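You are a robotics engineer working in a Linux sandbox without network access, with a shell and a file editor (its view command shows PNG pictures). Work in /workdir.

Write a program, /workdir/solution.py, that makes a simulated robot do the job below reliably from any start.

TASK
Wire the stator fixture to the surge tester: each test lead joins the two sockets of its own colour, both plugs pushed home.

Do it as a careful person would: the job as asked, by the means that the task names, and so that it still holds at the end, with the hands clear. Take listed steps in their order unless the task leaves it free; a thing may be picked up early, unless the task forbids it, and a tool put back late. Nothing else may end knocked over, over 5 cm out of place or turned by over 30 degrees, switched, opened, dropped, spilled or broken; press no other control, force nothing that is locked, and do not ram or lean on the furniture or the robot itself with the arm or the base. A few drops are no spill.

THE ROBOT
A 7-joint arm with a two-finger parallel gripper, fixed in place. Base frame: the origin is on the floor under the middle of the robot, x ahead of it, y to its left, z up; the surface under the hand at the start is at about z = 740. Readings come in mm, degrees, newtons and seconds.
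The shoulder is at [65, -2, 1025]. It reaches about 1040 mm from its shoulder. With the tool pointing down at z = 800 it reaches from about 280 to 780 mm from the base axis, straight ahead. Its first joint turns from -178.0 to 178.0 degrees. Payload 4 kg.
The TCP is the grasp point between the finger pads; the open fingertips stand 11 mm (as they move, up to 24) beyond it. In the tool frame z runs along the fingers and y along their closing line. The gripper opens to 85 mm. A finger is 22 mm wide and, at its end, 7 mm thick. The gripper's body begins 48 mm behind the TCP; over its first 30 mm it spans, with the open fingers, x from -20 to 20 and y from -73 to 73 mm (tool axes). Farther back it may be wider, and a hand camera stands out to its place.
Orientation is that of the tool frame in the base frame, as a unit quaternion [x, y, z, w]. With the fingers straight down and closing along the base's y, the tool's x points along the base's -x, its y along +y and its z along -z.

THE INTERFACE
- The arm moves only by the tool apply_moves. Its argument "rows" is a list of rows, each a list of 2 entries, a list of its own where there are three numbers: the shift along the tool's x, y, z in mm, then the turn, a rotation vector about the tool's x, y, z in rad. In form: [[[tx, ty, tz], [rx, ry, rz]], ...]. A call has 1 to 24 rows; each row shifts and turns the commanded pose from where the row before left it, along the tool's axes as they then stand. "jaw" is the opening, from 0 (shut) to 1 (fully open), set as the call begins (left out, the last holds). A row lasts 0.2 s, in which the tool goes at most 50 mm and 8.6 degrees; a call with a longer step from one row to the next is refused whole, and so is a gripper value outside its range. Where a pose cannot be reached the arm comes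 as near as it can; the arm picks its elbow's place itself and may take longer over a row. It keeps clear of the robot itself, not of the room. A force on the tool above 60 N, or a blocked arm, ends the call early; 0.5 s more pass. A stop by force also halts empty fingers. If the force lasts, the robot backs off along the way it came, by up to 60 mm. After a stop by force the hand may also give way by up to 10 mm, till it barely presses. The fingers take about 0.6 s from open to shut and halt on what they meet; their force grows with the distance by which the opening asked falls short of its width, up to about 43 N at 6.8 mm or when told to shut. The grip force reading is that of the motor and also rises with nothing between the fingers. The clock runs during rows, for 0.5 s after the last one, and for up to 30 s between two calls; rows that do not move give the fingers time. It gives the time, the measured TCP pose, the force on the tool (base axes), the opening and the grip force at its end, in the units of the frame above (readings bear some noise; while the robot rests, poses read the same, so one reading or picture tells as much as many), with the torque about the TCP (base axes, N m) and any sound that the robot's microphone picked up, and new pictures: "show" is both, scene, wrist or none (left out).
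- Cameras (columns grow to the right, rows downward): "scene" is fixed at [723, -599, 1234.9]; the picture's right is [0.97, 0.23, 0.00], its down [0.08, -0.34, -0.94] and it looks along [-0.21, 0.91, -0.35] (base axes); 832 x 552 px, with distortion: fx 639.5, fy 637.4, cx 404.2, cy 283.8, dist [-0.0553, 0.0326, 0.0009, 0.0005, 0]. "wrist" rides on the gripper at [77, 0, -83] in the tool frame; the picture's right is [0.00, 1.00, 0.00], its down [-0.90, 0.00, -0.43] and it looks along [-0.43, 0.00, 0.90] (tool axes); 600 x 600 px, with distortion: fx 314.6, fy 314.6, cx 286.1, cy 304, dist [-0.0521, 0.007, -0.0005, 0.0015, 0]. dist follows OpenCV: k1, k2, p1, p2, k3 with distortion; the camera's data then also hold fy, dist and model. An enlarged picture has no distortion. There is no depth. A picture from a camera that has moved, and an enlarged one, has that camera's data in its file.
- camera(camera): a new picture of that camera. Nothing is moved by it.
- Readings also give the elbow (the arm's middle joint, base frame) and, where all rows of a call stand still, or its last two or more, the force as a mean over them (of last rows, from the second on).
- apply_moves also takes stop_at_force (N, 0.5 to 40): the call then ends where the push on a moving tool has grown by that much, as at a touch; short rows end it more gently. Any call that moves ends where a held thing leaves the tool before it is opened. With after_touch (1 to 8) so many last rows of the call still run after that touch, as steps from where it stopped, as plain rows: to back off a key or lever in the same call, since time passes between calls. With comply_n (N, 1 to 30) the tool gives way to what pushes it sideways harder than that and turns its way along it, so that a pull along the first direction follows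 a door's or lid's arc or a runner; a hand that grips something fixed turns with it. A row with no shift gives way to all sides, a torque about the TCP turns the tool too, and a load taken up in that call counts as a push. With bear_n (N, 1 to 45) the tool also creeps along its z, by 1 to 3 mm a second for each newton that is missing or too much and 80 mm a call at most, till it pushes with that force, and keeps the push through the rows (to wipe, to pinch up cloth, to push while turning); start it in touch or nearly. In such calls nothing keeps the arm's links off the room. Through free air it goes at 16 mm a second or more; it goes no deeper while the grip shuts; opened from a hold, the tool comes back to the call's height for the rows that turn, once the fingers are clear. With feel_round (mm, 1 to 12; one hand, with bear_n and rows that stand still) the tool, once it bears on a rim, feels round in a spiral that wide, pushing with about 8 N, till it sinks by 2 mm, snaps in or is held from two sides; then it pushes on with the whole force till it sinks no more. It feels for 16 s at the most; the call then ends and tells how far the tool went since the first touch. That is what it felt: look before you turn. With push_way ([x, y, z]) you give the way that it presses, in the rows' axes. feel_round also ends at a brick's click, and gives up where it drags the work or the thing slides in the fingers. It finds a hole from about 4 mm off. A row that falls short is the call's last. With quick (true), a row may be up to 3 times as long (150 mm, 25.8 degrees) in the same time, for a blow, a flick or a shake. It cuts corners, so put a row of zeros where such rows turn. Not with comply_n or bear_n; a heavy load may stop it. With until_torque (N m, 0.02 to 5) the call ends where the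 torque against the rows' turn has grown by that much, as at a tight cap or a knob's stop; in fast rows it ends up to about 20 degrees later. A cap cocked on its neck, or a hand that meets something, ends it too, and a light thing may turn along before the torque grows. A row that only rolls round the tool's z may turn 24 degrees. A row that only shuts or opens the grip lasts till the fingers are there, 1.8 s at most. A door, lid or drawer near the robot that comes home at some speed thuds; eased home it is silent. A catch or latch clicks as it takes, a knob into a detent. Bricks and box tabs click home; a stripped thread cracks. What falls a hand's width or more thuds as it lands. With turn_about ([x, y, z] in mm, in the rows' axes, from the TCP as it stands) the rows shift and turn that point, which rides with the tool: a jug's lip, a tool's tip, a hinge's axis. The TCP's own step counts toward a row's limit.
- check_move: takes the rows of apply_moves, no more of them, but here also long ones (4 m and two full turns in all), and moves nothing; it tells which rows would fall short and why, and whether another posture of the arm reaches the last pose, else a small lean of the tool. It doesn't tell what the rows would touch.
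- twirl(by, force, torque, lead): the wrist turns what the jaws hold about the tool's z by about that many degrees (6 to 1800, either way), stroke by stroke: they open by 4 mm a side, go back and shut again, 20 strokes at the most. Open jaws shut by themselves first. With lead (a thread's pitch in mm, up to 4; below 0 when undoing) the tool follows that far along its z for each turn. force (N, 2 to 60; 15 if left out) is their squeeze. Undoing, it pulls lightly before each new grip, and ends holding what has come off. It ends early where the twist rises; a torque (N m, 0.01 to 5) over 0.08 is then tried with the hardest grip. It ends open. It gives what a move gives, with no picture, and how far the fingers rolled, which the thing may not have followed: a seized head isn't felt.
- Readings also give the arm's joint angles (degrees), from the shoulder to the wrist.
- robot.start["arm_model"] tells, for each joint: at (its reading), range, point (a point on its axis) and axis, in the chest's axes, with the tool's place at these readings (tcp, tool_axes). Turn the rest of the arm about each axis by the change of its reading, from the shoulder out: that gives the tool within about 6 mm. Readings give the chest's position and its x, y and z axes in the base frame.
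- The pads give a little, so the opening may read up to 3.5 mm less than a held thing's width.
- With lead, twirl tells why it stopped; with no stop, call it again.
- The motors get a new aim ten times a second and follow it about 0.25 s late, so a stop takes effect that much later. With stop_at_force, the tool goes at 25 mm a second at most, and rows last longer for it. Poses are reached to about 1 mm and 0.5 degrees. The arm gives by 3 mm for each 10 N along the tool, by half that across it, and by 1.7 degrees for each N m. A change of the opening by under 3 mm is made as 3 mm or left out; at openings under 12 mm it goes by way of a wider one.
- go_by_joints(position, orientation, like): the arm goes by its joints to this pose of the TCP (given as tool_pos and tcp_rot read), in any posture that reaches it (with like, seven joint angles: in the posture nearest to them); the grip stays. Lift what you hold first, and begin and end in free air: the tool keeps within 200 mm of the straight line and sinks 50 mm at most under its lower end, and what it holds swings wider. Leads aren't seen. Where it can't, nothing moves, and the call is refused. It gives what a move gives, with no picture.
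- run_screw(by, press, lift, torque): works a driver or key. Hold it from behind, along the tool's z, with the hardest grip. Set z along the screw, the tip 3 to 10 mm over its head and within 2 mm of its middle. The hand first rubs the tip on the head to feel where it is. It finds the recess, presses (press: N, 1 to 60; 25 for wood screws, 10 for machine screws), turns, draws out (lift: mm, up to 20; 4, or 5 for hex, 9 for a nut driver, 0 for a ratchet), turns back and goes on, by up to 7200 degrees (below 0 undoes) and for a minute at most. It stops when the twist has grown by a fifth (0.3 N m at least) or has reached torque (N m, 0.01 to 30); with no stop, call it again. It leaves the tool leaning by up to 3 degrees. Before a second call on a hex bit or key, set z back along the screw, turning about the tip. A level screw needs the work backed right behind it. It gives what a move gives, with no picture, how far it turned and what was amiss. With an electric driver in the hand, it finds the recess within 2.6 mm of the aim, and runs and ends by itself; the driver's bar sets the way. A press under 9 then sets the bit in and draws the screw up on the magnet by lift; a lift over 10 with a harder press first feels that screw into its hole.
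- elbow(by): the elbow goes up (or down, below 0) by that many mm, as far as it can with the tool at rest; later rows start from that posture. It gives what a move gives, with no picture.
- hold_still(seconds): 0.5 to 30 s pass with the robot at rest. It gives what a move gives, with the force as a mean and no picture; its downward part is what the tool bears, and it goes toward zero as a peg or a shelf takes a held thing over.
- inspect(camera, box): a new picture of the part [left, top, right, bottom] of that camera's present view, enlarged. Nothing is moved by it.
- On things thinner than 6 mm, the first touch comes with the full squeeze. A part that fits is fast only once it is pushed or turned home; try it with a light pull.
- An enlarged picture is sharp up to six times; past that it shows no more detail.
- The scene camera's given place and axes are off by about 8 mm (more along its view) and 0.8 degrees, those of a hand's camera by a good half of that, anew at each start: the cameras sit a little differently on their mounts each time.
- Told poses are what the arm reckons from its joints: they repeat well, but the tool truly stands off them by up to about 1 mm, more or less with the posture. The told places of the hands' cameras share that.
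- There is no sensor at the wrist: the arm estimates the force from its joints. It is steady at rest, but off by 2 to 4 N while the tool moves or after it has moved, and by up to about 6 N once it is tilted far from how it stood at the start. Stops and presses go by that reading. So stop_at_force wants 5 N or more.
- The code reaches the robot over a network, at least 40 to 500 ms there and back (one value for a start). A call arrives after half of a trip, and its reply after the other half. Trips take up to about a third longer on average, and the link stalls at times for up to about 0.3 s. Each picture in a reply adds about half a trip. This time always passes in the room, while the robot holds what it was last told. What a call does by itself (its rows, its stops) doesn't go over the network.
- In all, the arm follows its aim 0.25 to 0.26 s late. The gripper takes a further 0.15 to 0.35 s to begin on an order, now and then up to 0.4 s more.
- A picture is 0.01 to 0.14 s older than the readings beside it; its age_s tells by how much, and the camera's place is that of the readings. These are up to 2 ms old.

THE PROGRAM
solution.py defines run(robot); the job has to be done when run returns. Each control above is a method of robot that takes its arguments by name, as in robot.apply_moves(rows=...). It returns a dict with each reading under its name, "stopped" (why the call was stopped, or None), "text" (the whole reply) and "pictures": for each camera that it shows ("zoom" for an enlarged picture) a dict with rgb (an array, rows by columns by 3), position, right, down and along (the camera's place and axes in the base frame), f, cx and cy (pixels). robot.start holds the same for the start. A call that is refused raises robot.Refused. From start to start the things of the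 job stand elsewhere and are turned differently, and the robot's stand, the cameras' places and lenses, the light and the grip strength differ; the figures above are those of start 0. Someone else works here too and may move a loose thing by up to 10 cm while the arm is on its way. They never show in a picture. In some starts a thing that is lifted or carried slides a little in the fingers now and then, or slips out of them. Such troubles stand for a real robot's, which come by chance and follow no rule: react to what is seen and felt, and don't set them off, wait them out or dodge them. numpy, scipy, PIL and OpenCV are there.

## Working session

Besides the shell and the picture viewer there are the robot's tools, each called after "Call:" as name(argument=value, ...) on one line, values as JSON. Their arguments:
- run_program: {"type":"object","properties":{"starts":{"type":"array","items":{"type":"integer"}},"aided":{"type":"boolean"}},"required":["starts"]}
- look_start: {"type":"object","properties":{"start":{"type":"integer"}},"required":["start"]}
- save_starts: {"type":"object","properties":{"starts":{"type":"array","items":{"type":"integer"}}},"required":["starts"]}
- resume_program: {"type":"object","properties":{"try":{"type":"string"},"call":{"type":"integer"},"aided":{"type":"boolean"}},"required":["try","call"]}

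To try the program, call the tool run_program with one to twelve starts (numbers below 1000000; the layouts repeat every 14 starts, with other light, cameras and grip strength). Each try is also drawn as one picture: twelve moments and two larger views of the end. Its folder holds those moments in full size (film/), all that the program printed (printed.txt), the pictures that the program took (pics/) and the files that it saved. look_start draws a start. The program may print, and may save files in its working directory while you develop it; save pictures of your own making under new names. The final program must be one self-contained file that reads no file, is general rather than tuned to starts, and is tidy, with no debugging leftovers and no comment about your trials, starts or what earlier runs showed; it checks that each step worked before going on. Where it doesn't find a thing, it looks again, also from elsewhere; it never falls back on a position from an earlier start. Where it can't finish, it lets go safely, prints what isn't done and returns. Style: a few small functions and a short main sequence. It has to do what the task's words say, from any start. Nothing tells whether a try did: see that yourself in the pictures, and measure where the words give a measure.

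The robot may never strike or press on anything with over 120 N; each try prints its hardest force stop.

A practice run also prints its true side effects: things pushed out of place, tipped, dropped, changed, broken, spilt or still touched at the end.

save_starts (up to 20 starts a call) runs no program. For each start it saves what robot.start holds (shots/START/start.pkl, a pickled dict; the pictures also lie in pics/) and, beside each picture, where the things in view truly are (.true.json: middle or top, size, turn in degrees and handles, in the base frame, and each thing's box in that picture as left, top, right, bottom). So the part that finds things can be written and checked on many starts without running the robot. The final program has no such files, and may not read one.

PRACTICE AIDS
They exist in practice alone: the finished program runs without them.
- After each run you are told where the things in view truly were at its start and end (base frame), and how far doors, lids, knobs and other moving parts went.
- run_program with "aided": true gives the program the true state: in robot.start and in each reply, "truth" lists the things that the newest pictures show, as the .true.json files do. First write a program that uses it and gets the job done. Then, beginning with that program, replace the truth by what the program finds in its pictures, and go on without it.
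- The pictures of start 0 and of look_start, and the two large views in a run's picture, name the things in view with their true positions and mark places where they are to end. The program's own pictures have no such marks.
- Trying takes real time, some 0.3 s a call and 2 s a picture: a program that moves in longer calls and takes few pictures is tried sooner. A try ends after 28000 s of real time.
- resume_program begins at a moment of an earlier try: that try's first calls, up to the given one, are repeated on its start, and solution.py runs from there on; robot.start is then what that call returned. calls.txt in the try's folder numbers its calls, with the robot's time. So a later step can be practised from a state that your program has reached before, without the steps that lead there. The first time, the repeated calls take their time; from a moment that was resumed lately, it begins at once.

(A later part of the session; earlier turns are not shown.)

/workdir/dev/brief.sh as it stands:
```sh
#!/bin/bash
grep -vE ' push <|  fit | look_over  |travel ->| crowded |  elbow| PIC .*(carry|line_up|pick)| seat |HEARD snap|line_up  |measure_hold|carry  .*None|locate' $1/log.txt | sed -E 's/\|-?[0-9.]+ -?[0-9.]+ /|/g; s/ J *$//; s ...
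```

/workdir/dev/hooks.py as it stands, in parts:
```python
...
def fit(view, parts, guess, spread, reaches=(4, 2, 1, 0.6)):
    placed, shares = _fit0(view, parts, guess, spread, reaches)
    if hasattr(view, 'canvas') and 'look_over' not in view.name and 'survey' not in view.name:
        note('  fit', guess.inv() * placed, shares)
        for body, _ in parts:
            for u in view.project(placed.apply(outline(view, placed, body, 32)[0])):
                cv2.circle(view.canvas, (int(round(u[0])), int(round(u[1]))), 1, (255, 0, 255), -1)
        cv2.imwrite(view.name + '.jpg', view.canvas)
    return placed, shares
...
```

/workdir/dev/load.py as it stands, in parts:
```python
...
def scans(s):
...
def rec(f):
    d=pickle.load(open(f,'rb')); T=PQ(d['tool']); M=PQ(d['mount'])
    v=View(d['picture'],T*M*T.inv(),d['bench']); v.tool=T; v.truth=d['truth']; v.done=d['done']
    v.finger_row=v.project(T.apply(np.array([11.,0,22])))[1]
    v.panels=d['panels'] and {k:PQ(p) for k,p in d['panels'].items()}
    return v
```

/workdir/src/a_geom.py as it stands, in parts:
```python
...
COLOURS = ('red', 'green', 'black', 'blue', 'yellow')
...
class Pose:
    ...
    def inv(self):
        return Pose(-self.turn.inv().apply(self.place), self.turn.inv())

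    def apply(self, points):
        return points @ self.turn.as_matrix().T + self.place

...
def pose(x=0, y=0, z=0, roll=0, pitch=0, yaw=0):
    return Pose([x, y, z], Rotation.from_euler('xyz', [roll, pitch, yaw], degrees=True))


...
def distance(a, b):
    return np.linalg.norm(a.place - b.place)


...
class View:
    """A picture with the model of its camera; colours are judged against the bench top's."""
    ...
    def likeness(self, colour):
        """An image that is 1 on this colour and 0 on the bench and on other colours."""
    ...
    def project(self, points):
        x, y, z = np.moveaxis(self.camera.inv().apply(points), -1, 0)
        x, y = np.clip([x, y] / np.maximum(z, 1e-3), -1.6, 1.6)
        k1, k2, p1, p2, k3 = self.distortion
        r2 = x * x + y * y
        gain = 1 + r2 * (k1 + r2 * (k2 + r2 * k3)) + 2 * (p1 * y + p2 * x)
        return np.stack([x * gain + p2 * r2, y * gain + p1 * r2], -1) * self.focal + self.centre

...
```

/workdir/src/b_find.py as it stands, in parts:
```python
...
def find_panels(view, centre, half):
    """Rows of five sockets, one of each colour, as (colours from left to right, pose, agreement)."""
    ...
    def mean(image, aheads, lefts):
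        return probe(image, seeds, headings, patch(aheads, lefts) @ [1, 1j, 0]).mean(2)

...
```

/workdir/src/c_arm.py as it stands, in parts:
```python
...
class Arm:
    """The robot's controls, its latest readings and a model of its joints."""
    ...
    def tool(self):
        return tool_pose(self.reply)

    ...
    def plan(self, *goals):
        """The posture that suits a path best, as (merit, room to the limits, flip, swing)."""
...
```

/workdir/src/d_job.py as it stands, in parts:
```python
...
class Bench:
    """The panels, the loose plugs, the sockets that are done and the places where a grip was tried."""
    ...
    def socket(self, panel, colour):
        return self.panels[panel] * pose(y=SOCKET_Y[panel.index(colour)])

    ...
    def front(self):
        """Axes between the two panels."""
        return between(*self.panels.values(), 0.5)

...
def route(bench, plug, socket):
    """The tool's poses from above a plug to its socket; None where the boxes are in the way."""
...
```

View /workdir/v/m.png

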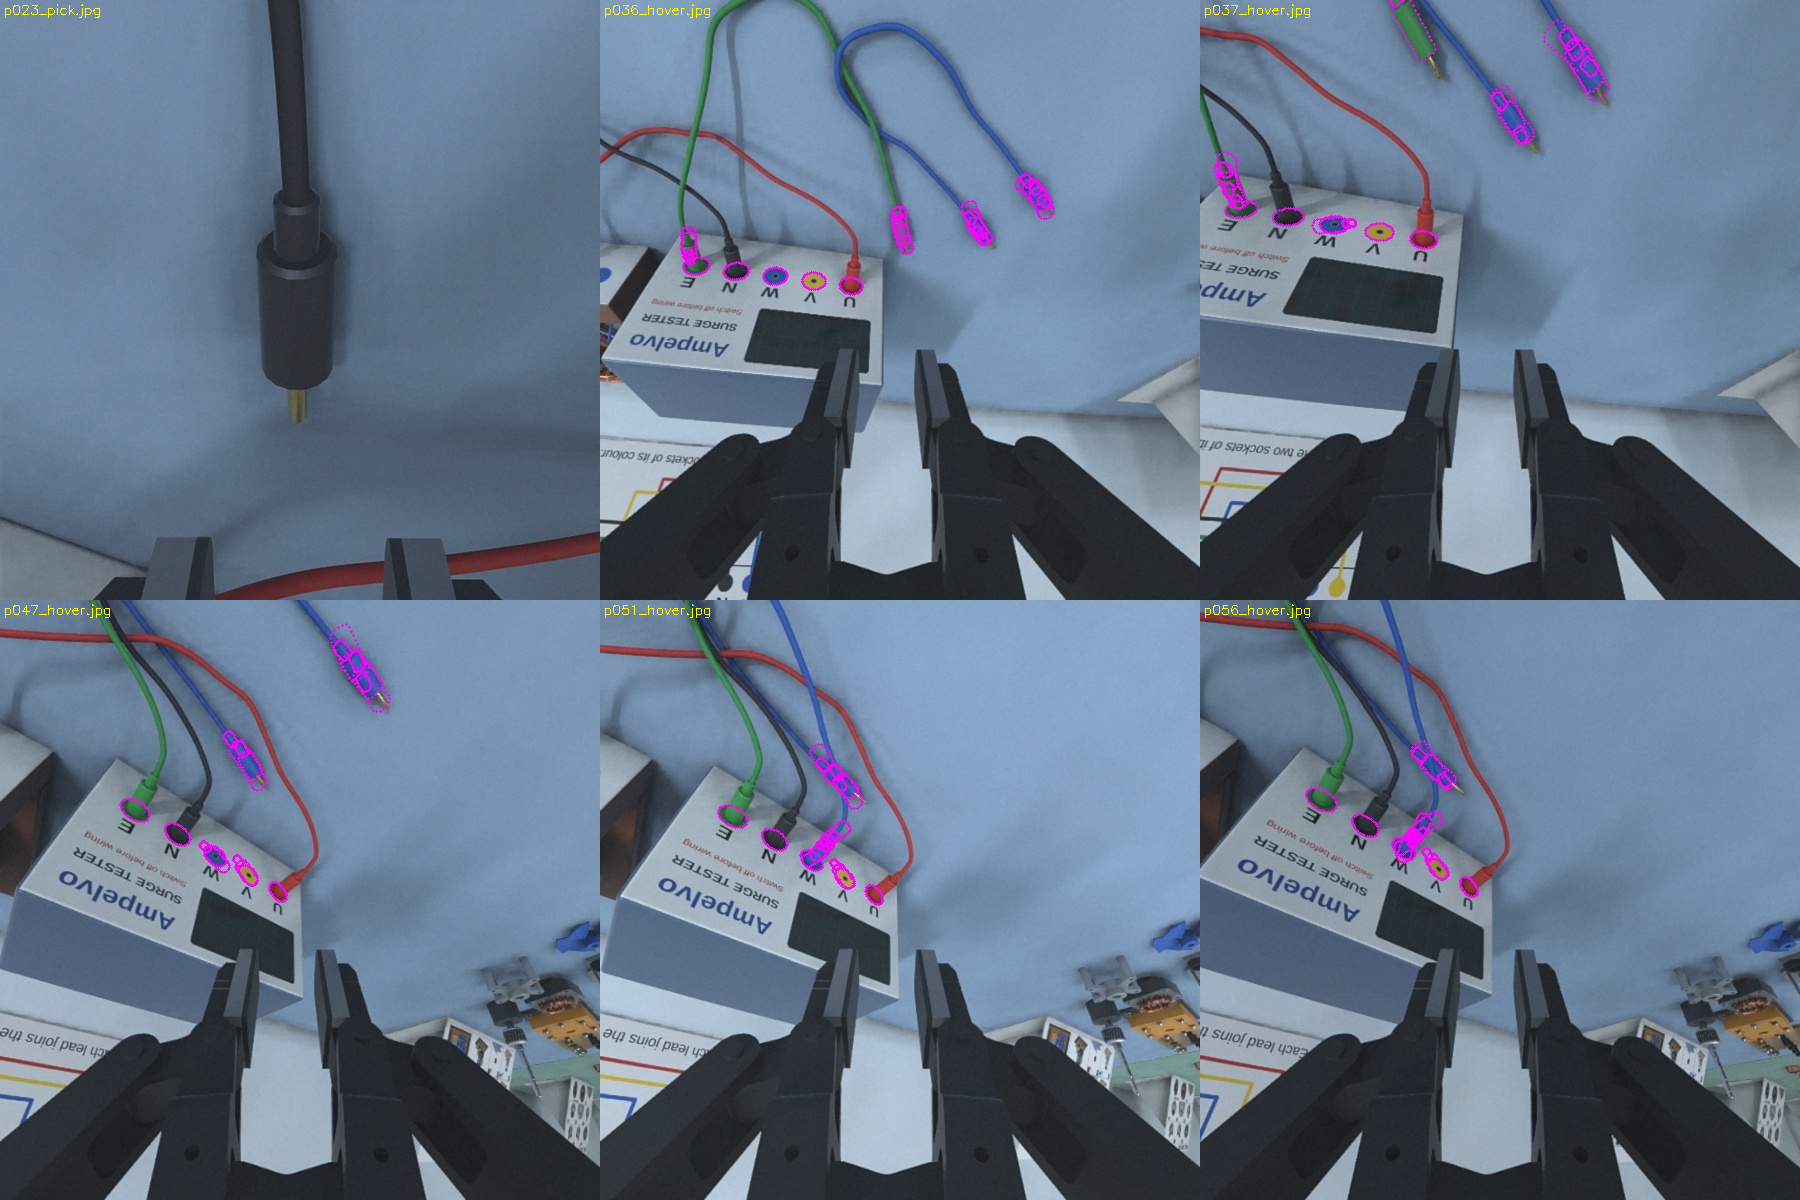

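```bash
cd /workdir && sed -i "s/'look_over' not in view.name/'hover' not in view.name/" dev/hooks.py; dev/brief.sh runs/014_start9 130 | grep -vE 'inspect_work|put_down|push_home|STOP' | awk '$1<900' | grep -B1 -E 'choose|SETBACK|towing' | grep -v '^--' | head -70
```

```text
 33.7 c20 PIC p008_hover
 33.7 c20 choose red [<456.6 -77.5 746.5|-21.8>(1.47, 0.9) <432.8 -140.5 746.4|-25.1>(1.42, 0.85)] -> None
 43.2 c25 towing <430.3 -64.2 743.4|-20.0> <430.3 -204.2 743.4|-4.3> 180 0 <430.1 -63.8 767.9|159.7> 12.90 [-0.7, -0.4, 4.2]
 60.8 c31 PIC p009_hover
 60.8 c31 choose red [<465.9 -149.6 746.4|31.4>(1.45, 0.88) <461.0 -208.5 746.5|-8.1>(1.36, 0.88)] -> [<465.9 -149.6 746.4|31.4>(1
 108.2 c66 PIC p013_hover
 108.2 c66 choose red [<567.1 -302.1 746.5|2.0>(1.17, 0.92)] -> None
 116.9 c71 towing <521.1 -303.9 743.5|0.0> <421.1 -223.9 743.5|-4.6> 160 0 <512.9 -303.9 766.3|-179.4> 0.00 [-2.9, -1.3, 4.1]
 134.1 c78 PIC p014_hover
 134.1 c78 choose red [<566.1 -325.7 746.5|-20.0>(1.36, 0.85)] -> None
 141.6 c83 towing <521.2 -310.0 743.5|-20.0> <421.2 -370.0 743.5|-4.5> 160 0 <514.2 -307.0 766.6|160.1> 7.10 [-1.7, 0.0, 4.0]
 158.7 c90 PIC p015_hover
 158.7 c90 choose red [<447.3 -400.6 746.4|-65.8>(1.42, 0.88)] -> [<447.3 -400.6 746.4|-65.8>(1.42, 0.88) T]
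 219.3 c127 PIC p019_hover
 219.3 c127 choose black [<499.4 -359.5 746.5|-15.3>(1.4, 0.52) <482.6 -420.0 746.5|-19.7>(1.31, 0.46)] -> [<499.4 -359.5 746.5|-1
 230.1 c136 pick black <499.4 -359.5 746.5|-15.3>(1.4, 0.52) F -> <-14.0 0.4 29.2|179.7> J [-25, 47, 33, 110, -87, 35, -73]
 235.0 c137 carry SETBACK the arm was held up <492.1 -377.1 858.1|168.2> [-22.80 40.70 40.80 101.20 -65.70 45.30 -91.40] 0.00
 252.8 c152 PIC p025_hover
 252.8 c152 choose black [<506.2 -373.6 746.5|-38.4>(1.32, 0.35) <479.6 -427.5 746.5|-34.8>(1.22, 0.44)] -> [<506.2 -373.6 746.5|-
 256.5 c156 pick SETBACK the plug is not where it was seen <486.5 -357.6 822.6|141.4> [-14.80 40.90 38.40 110.80 -74.80 25.70 -111
 271.3 c170 PIC p031_hover
 271.3 c170 choose black [<500.5 -370.4 746.5|-30.7>(1.36, 0.35) <484.9 -421.3 746.5|-23.4>(1.23, 0.48)] -> [<500.5 -370.4 746.5|-
 315.9 c206 PIC p035_hover
 315.9 c206 choose black [<511.1 -463.2 746.5|-33.5>(1.27, 0.31)] -> [<511.1 -463.2 746.5|-33.5>(1.27, 0.31) T]
 321.0 c210 pick SETBACK the plug is not where it was seen <489.4 -451.0 823.0|146.7> [-18.70 52.60 53.60 96.60 -78.20 46.80 -105.
 340.7 c226 PIC p042_hover
 340.7 c226 choose black [<512.1 -463.1 746.5|-21.0>(1.29, 0.56)] -> [<512.1 -463.1 746.5|-21.0>(1.29, 0.56) T]
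 394.9 c262 PIC p046_hover
 394.9 c262 choose green [<482.3 36.6 746.4|19.3>(1.47, 0.92) <488.3 -28.0 746.5|14.5>(1.12, 0.58)] -> [<482.3 36.6 746.4|19.3>(1.
 485.4 c333 PIC p062_hover
 485.4 c333 choose green [<487.3 -28.8 746.5|62.0>(1.03, 0.6)] -> None
 495.6 c339 towing <460.9 -78.7 743.5|60.0> <420.9 -238.7 743.5|-4.5> 180 0 <461.3 -78.8 766.4|-119.9> 3.70 [-1.6, -2.4, 0.5]
 499.7 c340 tow SETBACK the arm was held up <453.1 -92.2 828.0|-120.3> [34.50 64.20 89.30 114.20 -66.70 79.20 -43.00] 3.70
 519.2 c355 PIC p067_hover
 519.2 c355 choose green [<461.8 -35.8 746.4|79.0>(1.48, 0.94)] -> [<461.8 -35.8 746.4|79.0>(1.48, 0.94) F]
 525.7 c359 pick SETBACK the plug is not where it was seen <456.6 -60.3 821.1|-101.1> [16.70 58.90 74.40 112.90 -70.90 89.80 -13.5
 542.5 c373 PIC p073_hover
 542.5 c373 choose green [<461.3 -35.9 746.4|79.4>(1.52, 0.92)] -> [<461.3 -35.9 746.4|79.4>(1.52, 0.92) F]
 548.7 c377 pick SETBACK the plug is not where it was seen <457.4 -60.3 821.9|-100.6> [7.80 46.20 53.80 112.40 -62.10 72.10 -20.50
 564.6 c391 PIC p079_hover
 564.6 c391 choose yellow [<455.2 -547.1 746.4|-27.2>(1.43, 0.94) <483.1 -494.2 746.4|-27.3>(1.44, 0.92)] -> [<483.1 -494.2 746.4|
 613.4 c427 PIC p083_hover
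 613.4 c427 choose yellow [<450.1 -549.8 746.4|-69.2>(1.45, 0.94)] -> [<450.1 -549.8 746.4|-69.2>(1.45, 0.94) T]
 673.1 c463 PIC p087_hover
 673.1 c463 choose blue [<512.8 155.2 746.5|0.1>(1.5, 0.85) <512.5 215.2 746.5|0.2>(1.44, 0.88)] -> [<512.8 155.2 746.5|0.1>(1.5, 
 724.9 c499 PIC p091_hover
 724.9 c499 choose blue [<477.4 148.5 746.5|56.4>(1.33, 0.81)] -> [<477.4 148.5 746.5|56.4>(1.33, 0.81) F]
 784.3 c534 PIC p095_hover
 784.3 c534 choose green [<461.7 -34.2 746.4|79.2>(1.48, 0.79)] -> None
 792.9 c539 towing <444.0 -123.3 743.3|70.0> <424.0 -243.3 743.3|-3.5> 180 0 <444.3 -123.0 766.9|-110.1> 2.80 [-0.7, 0.9, 2.5]
 798.1 c540 tow SETBACK the arm was held up <443.0 -163.0 826.5|-129.4> [3.80 36.40 40.40 110.80 -33.60 45.50 -73.60] 2.80
 816.6 c555 PIC p100_hover
 816.6 c555 choose green [<461.6 -69.3 746.5|83.4>(1.16, 0.75)] -> None
 825.5 c560 towing <457.6 -93.0 743.5|60.0> <397.6 -253.0 743.5|0.2> 160 0 <453.5 -99.7 766.8|-120.0> 12.90 [-1.9, -0.7, 5.3]
 832.0 c561 tow SETBACK the arm was held up <435.2 -171.3 824.6|-146.7> [-15.60 33.10 32.60 120.80 -60.20 43.90 -53.40] 12.90
 849.6 c577 PIC p105_hover
 849.6 c577 choose green [<477.2 -142.3 746.6|51.0>(1.36, 0.92)] -> None
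 859.1 c582 towing <468.5 -152.7 743.6|60.0> <408.5 -312.7 743.6|0.4> 160 0 <464.5 -160.2 766.9|-120.2> 13.10 [-0.4, -2.4, 4.3]
 860.1 c583 tow SETBACK the arm was held up <459.2 -167.1 770.1|-120.1> [-21.10 43.70 23.50 110.10 -53.60 46.80 -37.10] 13.10
 877.3 c599 PIC p110_hover
 877.3 c599 choose green [<462.7 -145.0 746.5|56.4>(1.41, 0.92)] -> None
 884.9 c604 towing <410.0 -234.3 743.4|20.0> <410.0 -314.3 743.4|0.4> 180 0 <410.1 -234.5 766.5|-160.1> 3.70 [-1.3, -1.9, 0.4]
 886.8 c605 tow SETBACK the arm was held up <401.8 -236.0 780.1|-159.5> [-9.20 41.60 38.70 114.00 -43.40 38.90 -83.50] 3.70
```

```bash
cd /workdir && cat > dev/raw.py <<'E'
import sys,pickle,glob,cv2,numpy as np
# raw.py rundir cols size n...
d,cols,size=sys.argv[1],int(sys.argv[2]),int(sys.argv[3]); t=[]
for n in sys.argv[4:]:
    f=glob.glob('%s/p%03d_*.pkl'%(d,int(n)))[0]; im=np.ascontiguousarray(pickle.load(open(f,'rb'))['picture']['rgb'][...,::-1])
    if 'hover' in f or 'carry' in f: im=im[:400]
    else: im=im[:int(im.shape[1]*2/3)] if 'inspect' in f else cv2.copyMakeBorder(im,0,0,0,im.shape[0]//2,0)
    im=cv2.resize(im[::-1,::-1],(size,size*2//3),interpolation=cv2.INTER_AREA); im=np.clip(im*(150/max(60,np.percentile(im,70))),0,255).astype(np.uint8)
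    cv2.putText(im,f.split('/')[-1][:-4],(3,14),0,.5,(0,255,255),1); t.append(im)
while len(t)%cols: t.append(t[0]*0)
cv2.imwrite('/workdir/v/m.png',np.vstack([np.hstack(t[i:i+cols]) for i in range(0,len(t),cols)]))
E
python dev/raw.py runs/014_start9 4 480 8 9 13 14 19 25 26 36 46 62 67 68 95 100 105 110
```

```text
(no output)
```

View /workdir/v/m.png

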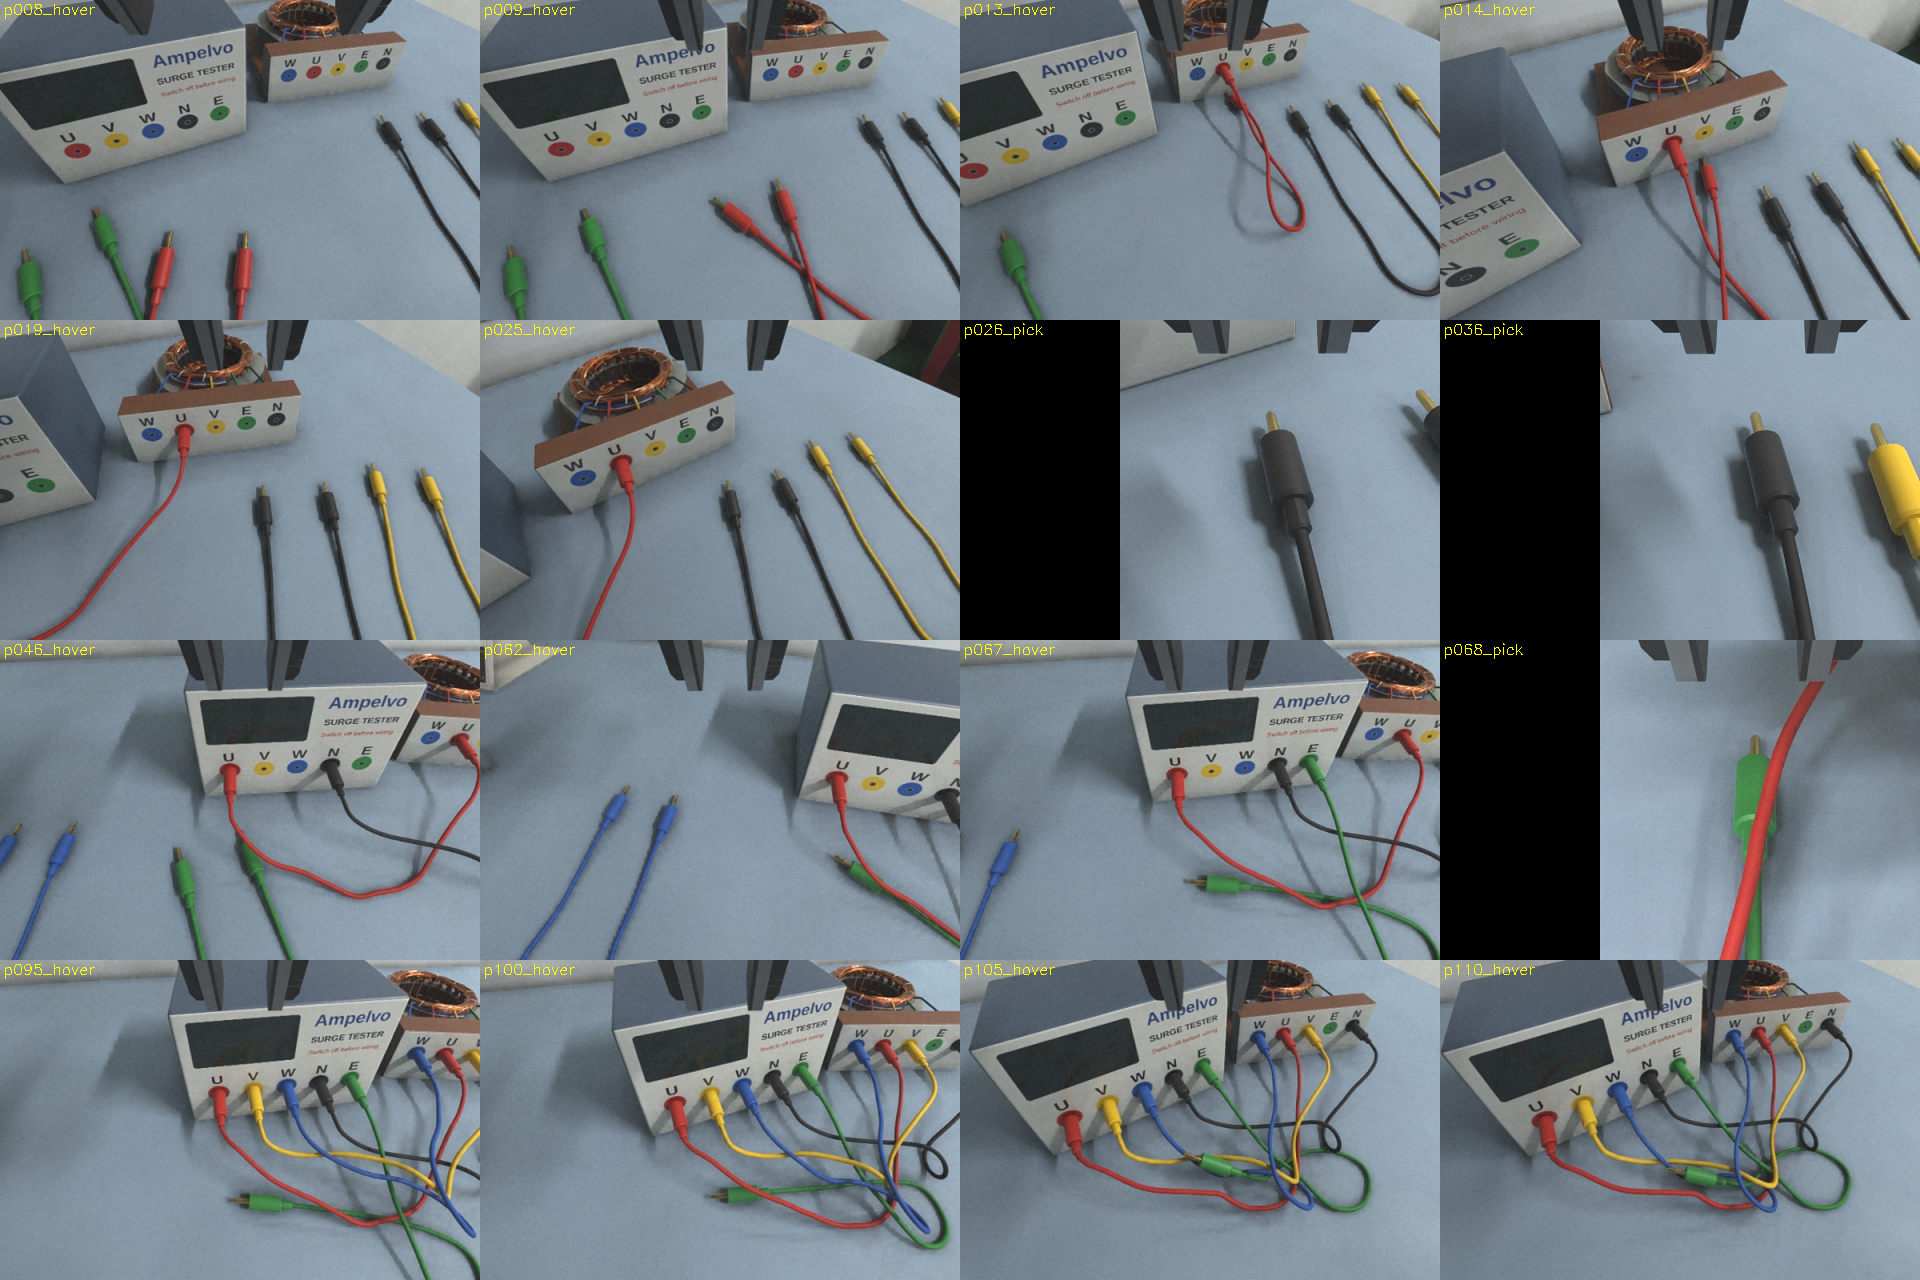

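```bash
cd /workdir && cat > dev/lay.py <<'E'
exec(open('/workdir/dev/load.py').read())
import json
def note(*a): pass
TP=('red','yellow','blue','black','green'); FP=('blue','red','yellow','green','black')
def layout(s):
    T={}
    srcs=[json.load(open(f))['things'] for f in sorted(glob.glob(f'/workdir/shots/{s}/pics/*.true.json'))]
    if s in S: srcs+=[v.truth for v in scans(s)]
    for f in sorted(glob.glob(f'/workdir/runs/01[34]_start{s}/p00[1-4]*.pkl')): srcs.append(pickle.load(open(f,'rb'))['truth'] or [])
    plugs={c:[] for c in COLOURS}; panels={}
    for things in srcs:
        for t in things:
            P=pose(*t['centre'],yaw=t.get('yaw',0)+90)
            if 'plug' in t['name']:
                c=t['name'].split()[0]; P=P*pose(x=13)
                if all(distance(P,q)>20 for q in plugs[c]): plugs[c].append(P)
            if t['name']=='surge tester': panels.setdefault(TP,P*pose(-60,0,-27))
            if t['name']=='stator fixture': panels.setdefault(FP,P*pose(-110,0,7))
    class R:
        start=pickle.load(open(f'/workdir/shots/{s}/start.pkl','rb')); Refused=KeyError
    return Arm(R),panels,plugs
E
cat > /tmp/t8.py <<'E'
exec(open('/workdir/dev/lay.py').read())
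BGR=dict(red=(0,0,220),green=(0,160,0),black=(0,0,0),blue=(220,80,0),yellow=(0,200,220))
ims=[]
for s in range(14):
    arm,panels,plugs=layout(s)
    if len(panels)<2: print(s,'missing',list(panels)); continue
    b=Bench({TP:panels[TP],FP:panels[FP]}); F=b.front().inv(); I=np.full((330,640,3),235,np.uint8)
    def px(p): q=F.apply(np.array(p,float)); return (int(320-q[1]*.6),int(60-q[0]*.6))
    for k,P in panels.items():
        cv2.line(I,px(P.apply(np.array([0,105.,0]))),px(P.apply(np.array([0,-105.,0]))),(90,90,90),2)
        for c in k: cv2.circle(I,px(b.socket(k,c).place),5,BGR[c],-1)
    cv2.circle(I,px(arm.shoulder),int(430*.6),(180,180,180),1)
    for c in COLOURS:
        for p in plugs[c]:
            cv2.line(I,px(p.place),px(p.apply(np.array([-30.,0,0]))),BGR[c],7); cv2.line(I,px(p.place),px(p.apply(np.array([-215. if c!='blue' else -160,0,0]))),BGR[c],1)
            txt=''
            for tilt in (25,15):
                G=pose(-15,0,-1)*pose(pitch=180-tilt)*pose(z=-24)
                GRIP=G
                ok=[]
                for k in panels:
                    r=route(b,p,b.socket(k,c)); ok.append(bool(r) and arm.plan(*r)[1]>3)
                txt+='' if all(ok) else '%d:%s '%(tilt,''.join('TF'[i] for i in range(2) if not ok[i]))
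            if txt: cv2.putText(I,txt,(px(p.place)[0]-30,px(p.place)[1]-6),0,.4,(200,0,200),1)
    cv2.putText(I,str(s),(5,20),0,.7,(0,0,0),2); cv2.rectangle(I,(0,0),(639,329),(0,0,0),1); ims.append(I)
while len(ims)%3: ims.append(ims[0]*0)
cv2.imwrite('v/m.png',np.vstack([np.hstack(ims[i:i+3]) for i in range(0,len(ims),3)]))
E
python /tmp/t8.py
```

```text
1 missing []
3 missing [('red', 'yellow', 'blue', 'black', 'green')]
4 missing [('blue', 'red', 'yellow', 'green', 'black')]
6 missing []
8 missing [('red', 'yellow', 'blue', 'black', 'green')]
9 missing [('red', 'yellow', 'blue', 'black', 'green')]
10 missing [('red', 'yellow', 'blue', 'black', 'green')]
11 missing [('red', 'yellow', 'blue', 'black', 'green')]
12 missing [('red', 'yellow', 'blue', 'black', 'green')]
13 missing []
```

View /workdir/v/m.png

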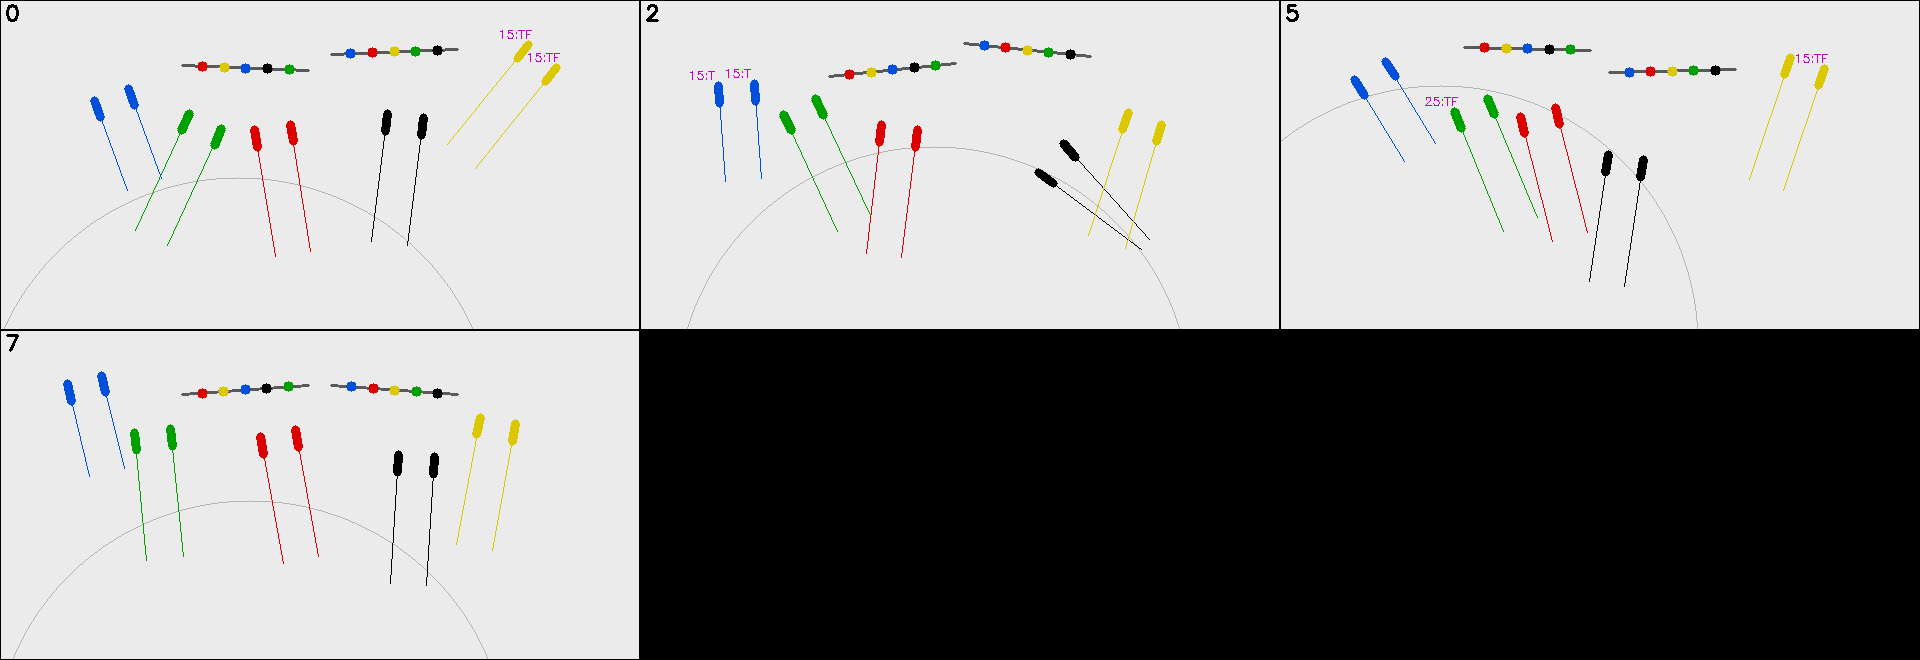

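```bash
cd /workdir && python - <<'E'
s=open('dev/lay.py').read()
s=s.replace("    class R:","""    if len(panels)<2:
        st=pickle.load(open(f'/workdir/shots/{s}/start.pkl','rb'))
        vs=[(v,v.tool.place) for v in scans(s)] if s in S else []
        sv=View(st['pictures']['scene']); U=sv.project(np.mean([p.place for c in plugs for p in plugs[c]],0)+[0,0,0]); sv.bench=np.median(sv.level[int(U[1])-30:int(U[1])+30,int(U[0])-30:int(U[0])+30].reshape(-1,3),0)
        vs.append((sv,plugs['red'][0].place))
        rows=sorted([r for v,c in vs for r in find_panels(v,np.r_[c[:2],788],500)],key=lambda r:-r[2])
        for r in rows:
            if r[0] in (TP,FP): panels.setdefault(r[0],r[1])
    class R:""")
open('dev/lay.py','w').write(s)
E
python /tmp/t8.py
```

```text
6 missing [('blue', 'red', 'yellow', 'green', 'black')]
8 missing [('red', 'yellow', 'blue', 'black', 'green')]
```

View /workdir/v/m.png

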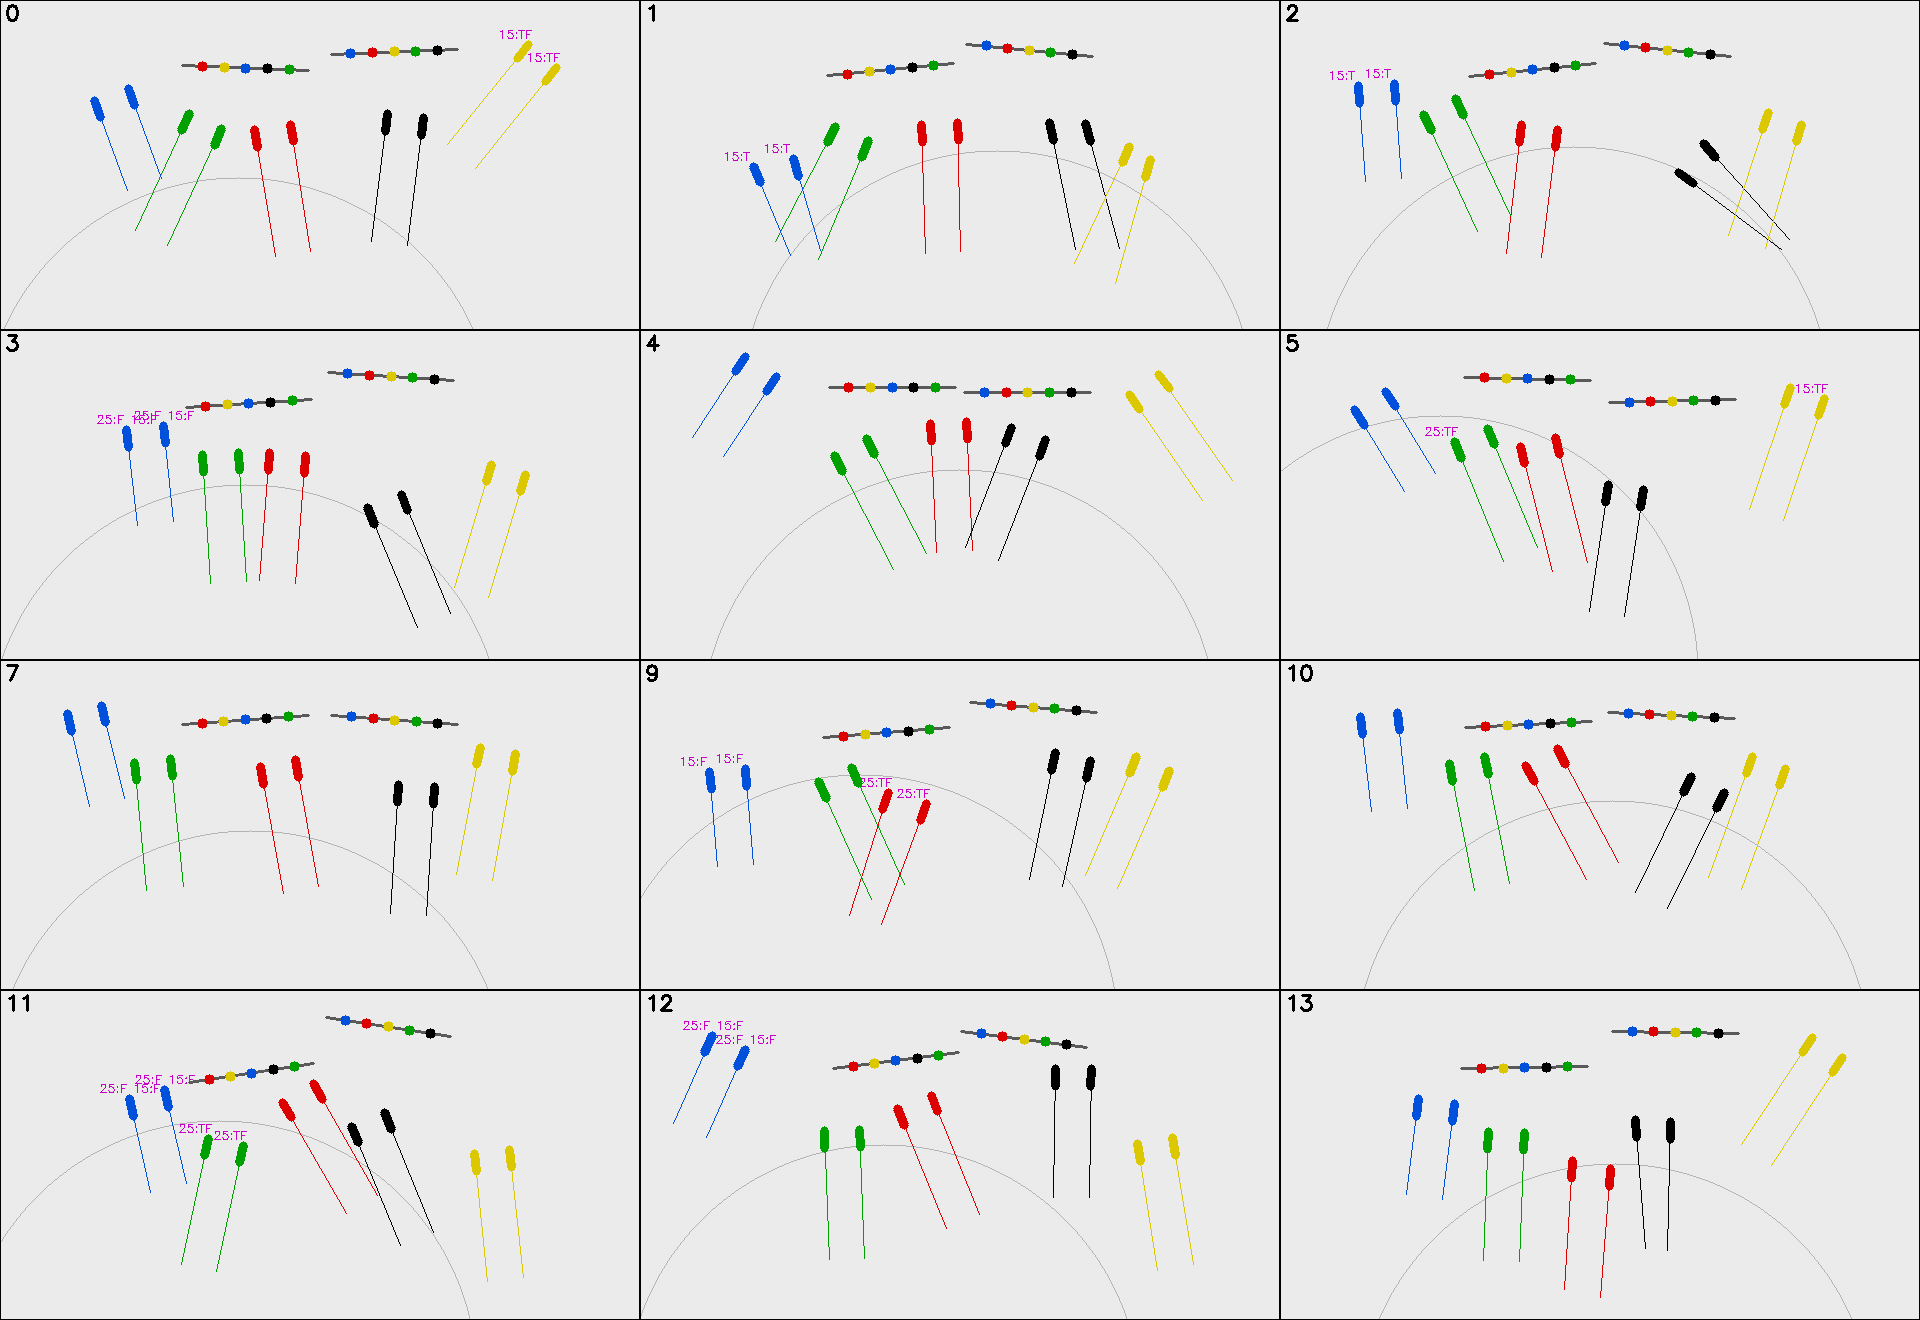

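```bash
cd /workdir && cat > /tmp/t9.py <<'E'
exec(open('/workdir/dev/load.py').read())
ims=[]
F=['014_start0/p023','014_start9/p026','014_start9/p036','014_start9/p025','014_start0/p022','014_start2/p013','014_start7/p017']
import subprocess
print(subprocess.getoutput("grep -h 'choose.*black' -B1 runs/014_start[27]/log.txt | cut -c1-90"))
for f in F:
    v=rec(glob.glob('runs/'+f+'*.pkl')[0])
    t=min([t for t in v.truth if t['name']=='black test plug'],key=lambda t:np.linalg.norm(t['centre']-v.tool.place))
    c=np.array(t['centre'],float); u=v.project(c); sc=v.focal[0]/np.linalg.norm(c-v.camera.place); n=int(70*sc)
    L=cv2.GaussianBlur(v.level,(0,0),max(0.3,sc*0.35))-v.bench; r,g,b=np.moveaxis(L,-1,0)
    rows=[]
    for img in (np.exp(v.level)[...,::-1]/160,(-L.mean(2))/1.3,0.3+(r-b)*3,v.likeness('black')):
        I=cv2.resize(cv2.getRectSubPix(img.astype(np.float32) if img.ndim==2 else np.ascontiguousarray(img),(n,n),tuple(u.tolist())),(260,260),interpolation=cv2.INTER_AREA if n>260 else cv2.INTER_CUBIC)
        I=(I*255).clip(0,255).astype(np.uint8); rows.append(I if I.ndim==3 else cv2.cvtColor(I,cv2.COLOR_GRAY2BGR))
    ims.append(np.vstack(rows))
cv2.imwrite('v/m.png',np.hstack(ims))
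E
python /tmp/t9.py
```

```text
 169.0 c118 crowded  black <535.6 104.1 746.5|0.0 0.0 75.3>(1.31, 0.85) -> False J 
 169.0 c118 choose   black [<473.3 107.3 746.5|-0.0 -0.0 92.3>(1.5, 0.77) <535.6 104.1 746
--
 234.9 c155 crowded  black <408.5 161.3 746.5|-0.0 -0.0 121.6>(1.54, 0.88) -> False J 
 234.9 c155 choose   black [<408.5 161.3 746.5|-0.0 -0.0 121.6>(1.54, 0.88)] -> [<408.5 16
--
 184.3 c117 crowded  black <640.2 92.1 746.5|-0.0 0.0 24.4>(1.26, 0.65) -> False J 
 184.3 c117 choose   black [<604.2 140.7 746.5|0.0 0.0 37.5>(1.37, 0.62) <640.2 92.1 746.5
--
 232.4 c153 crowded  black <601.2 187.0 746.5|0.0 0.1 69.9>(1.31, 0.71) -> False J 
 232.4 c153 choose   black [<601.2 187.0 746.5|0.0 0.1 69.9>(1.31, 0.71)] -> [<601.2 187.0
```

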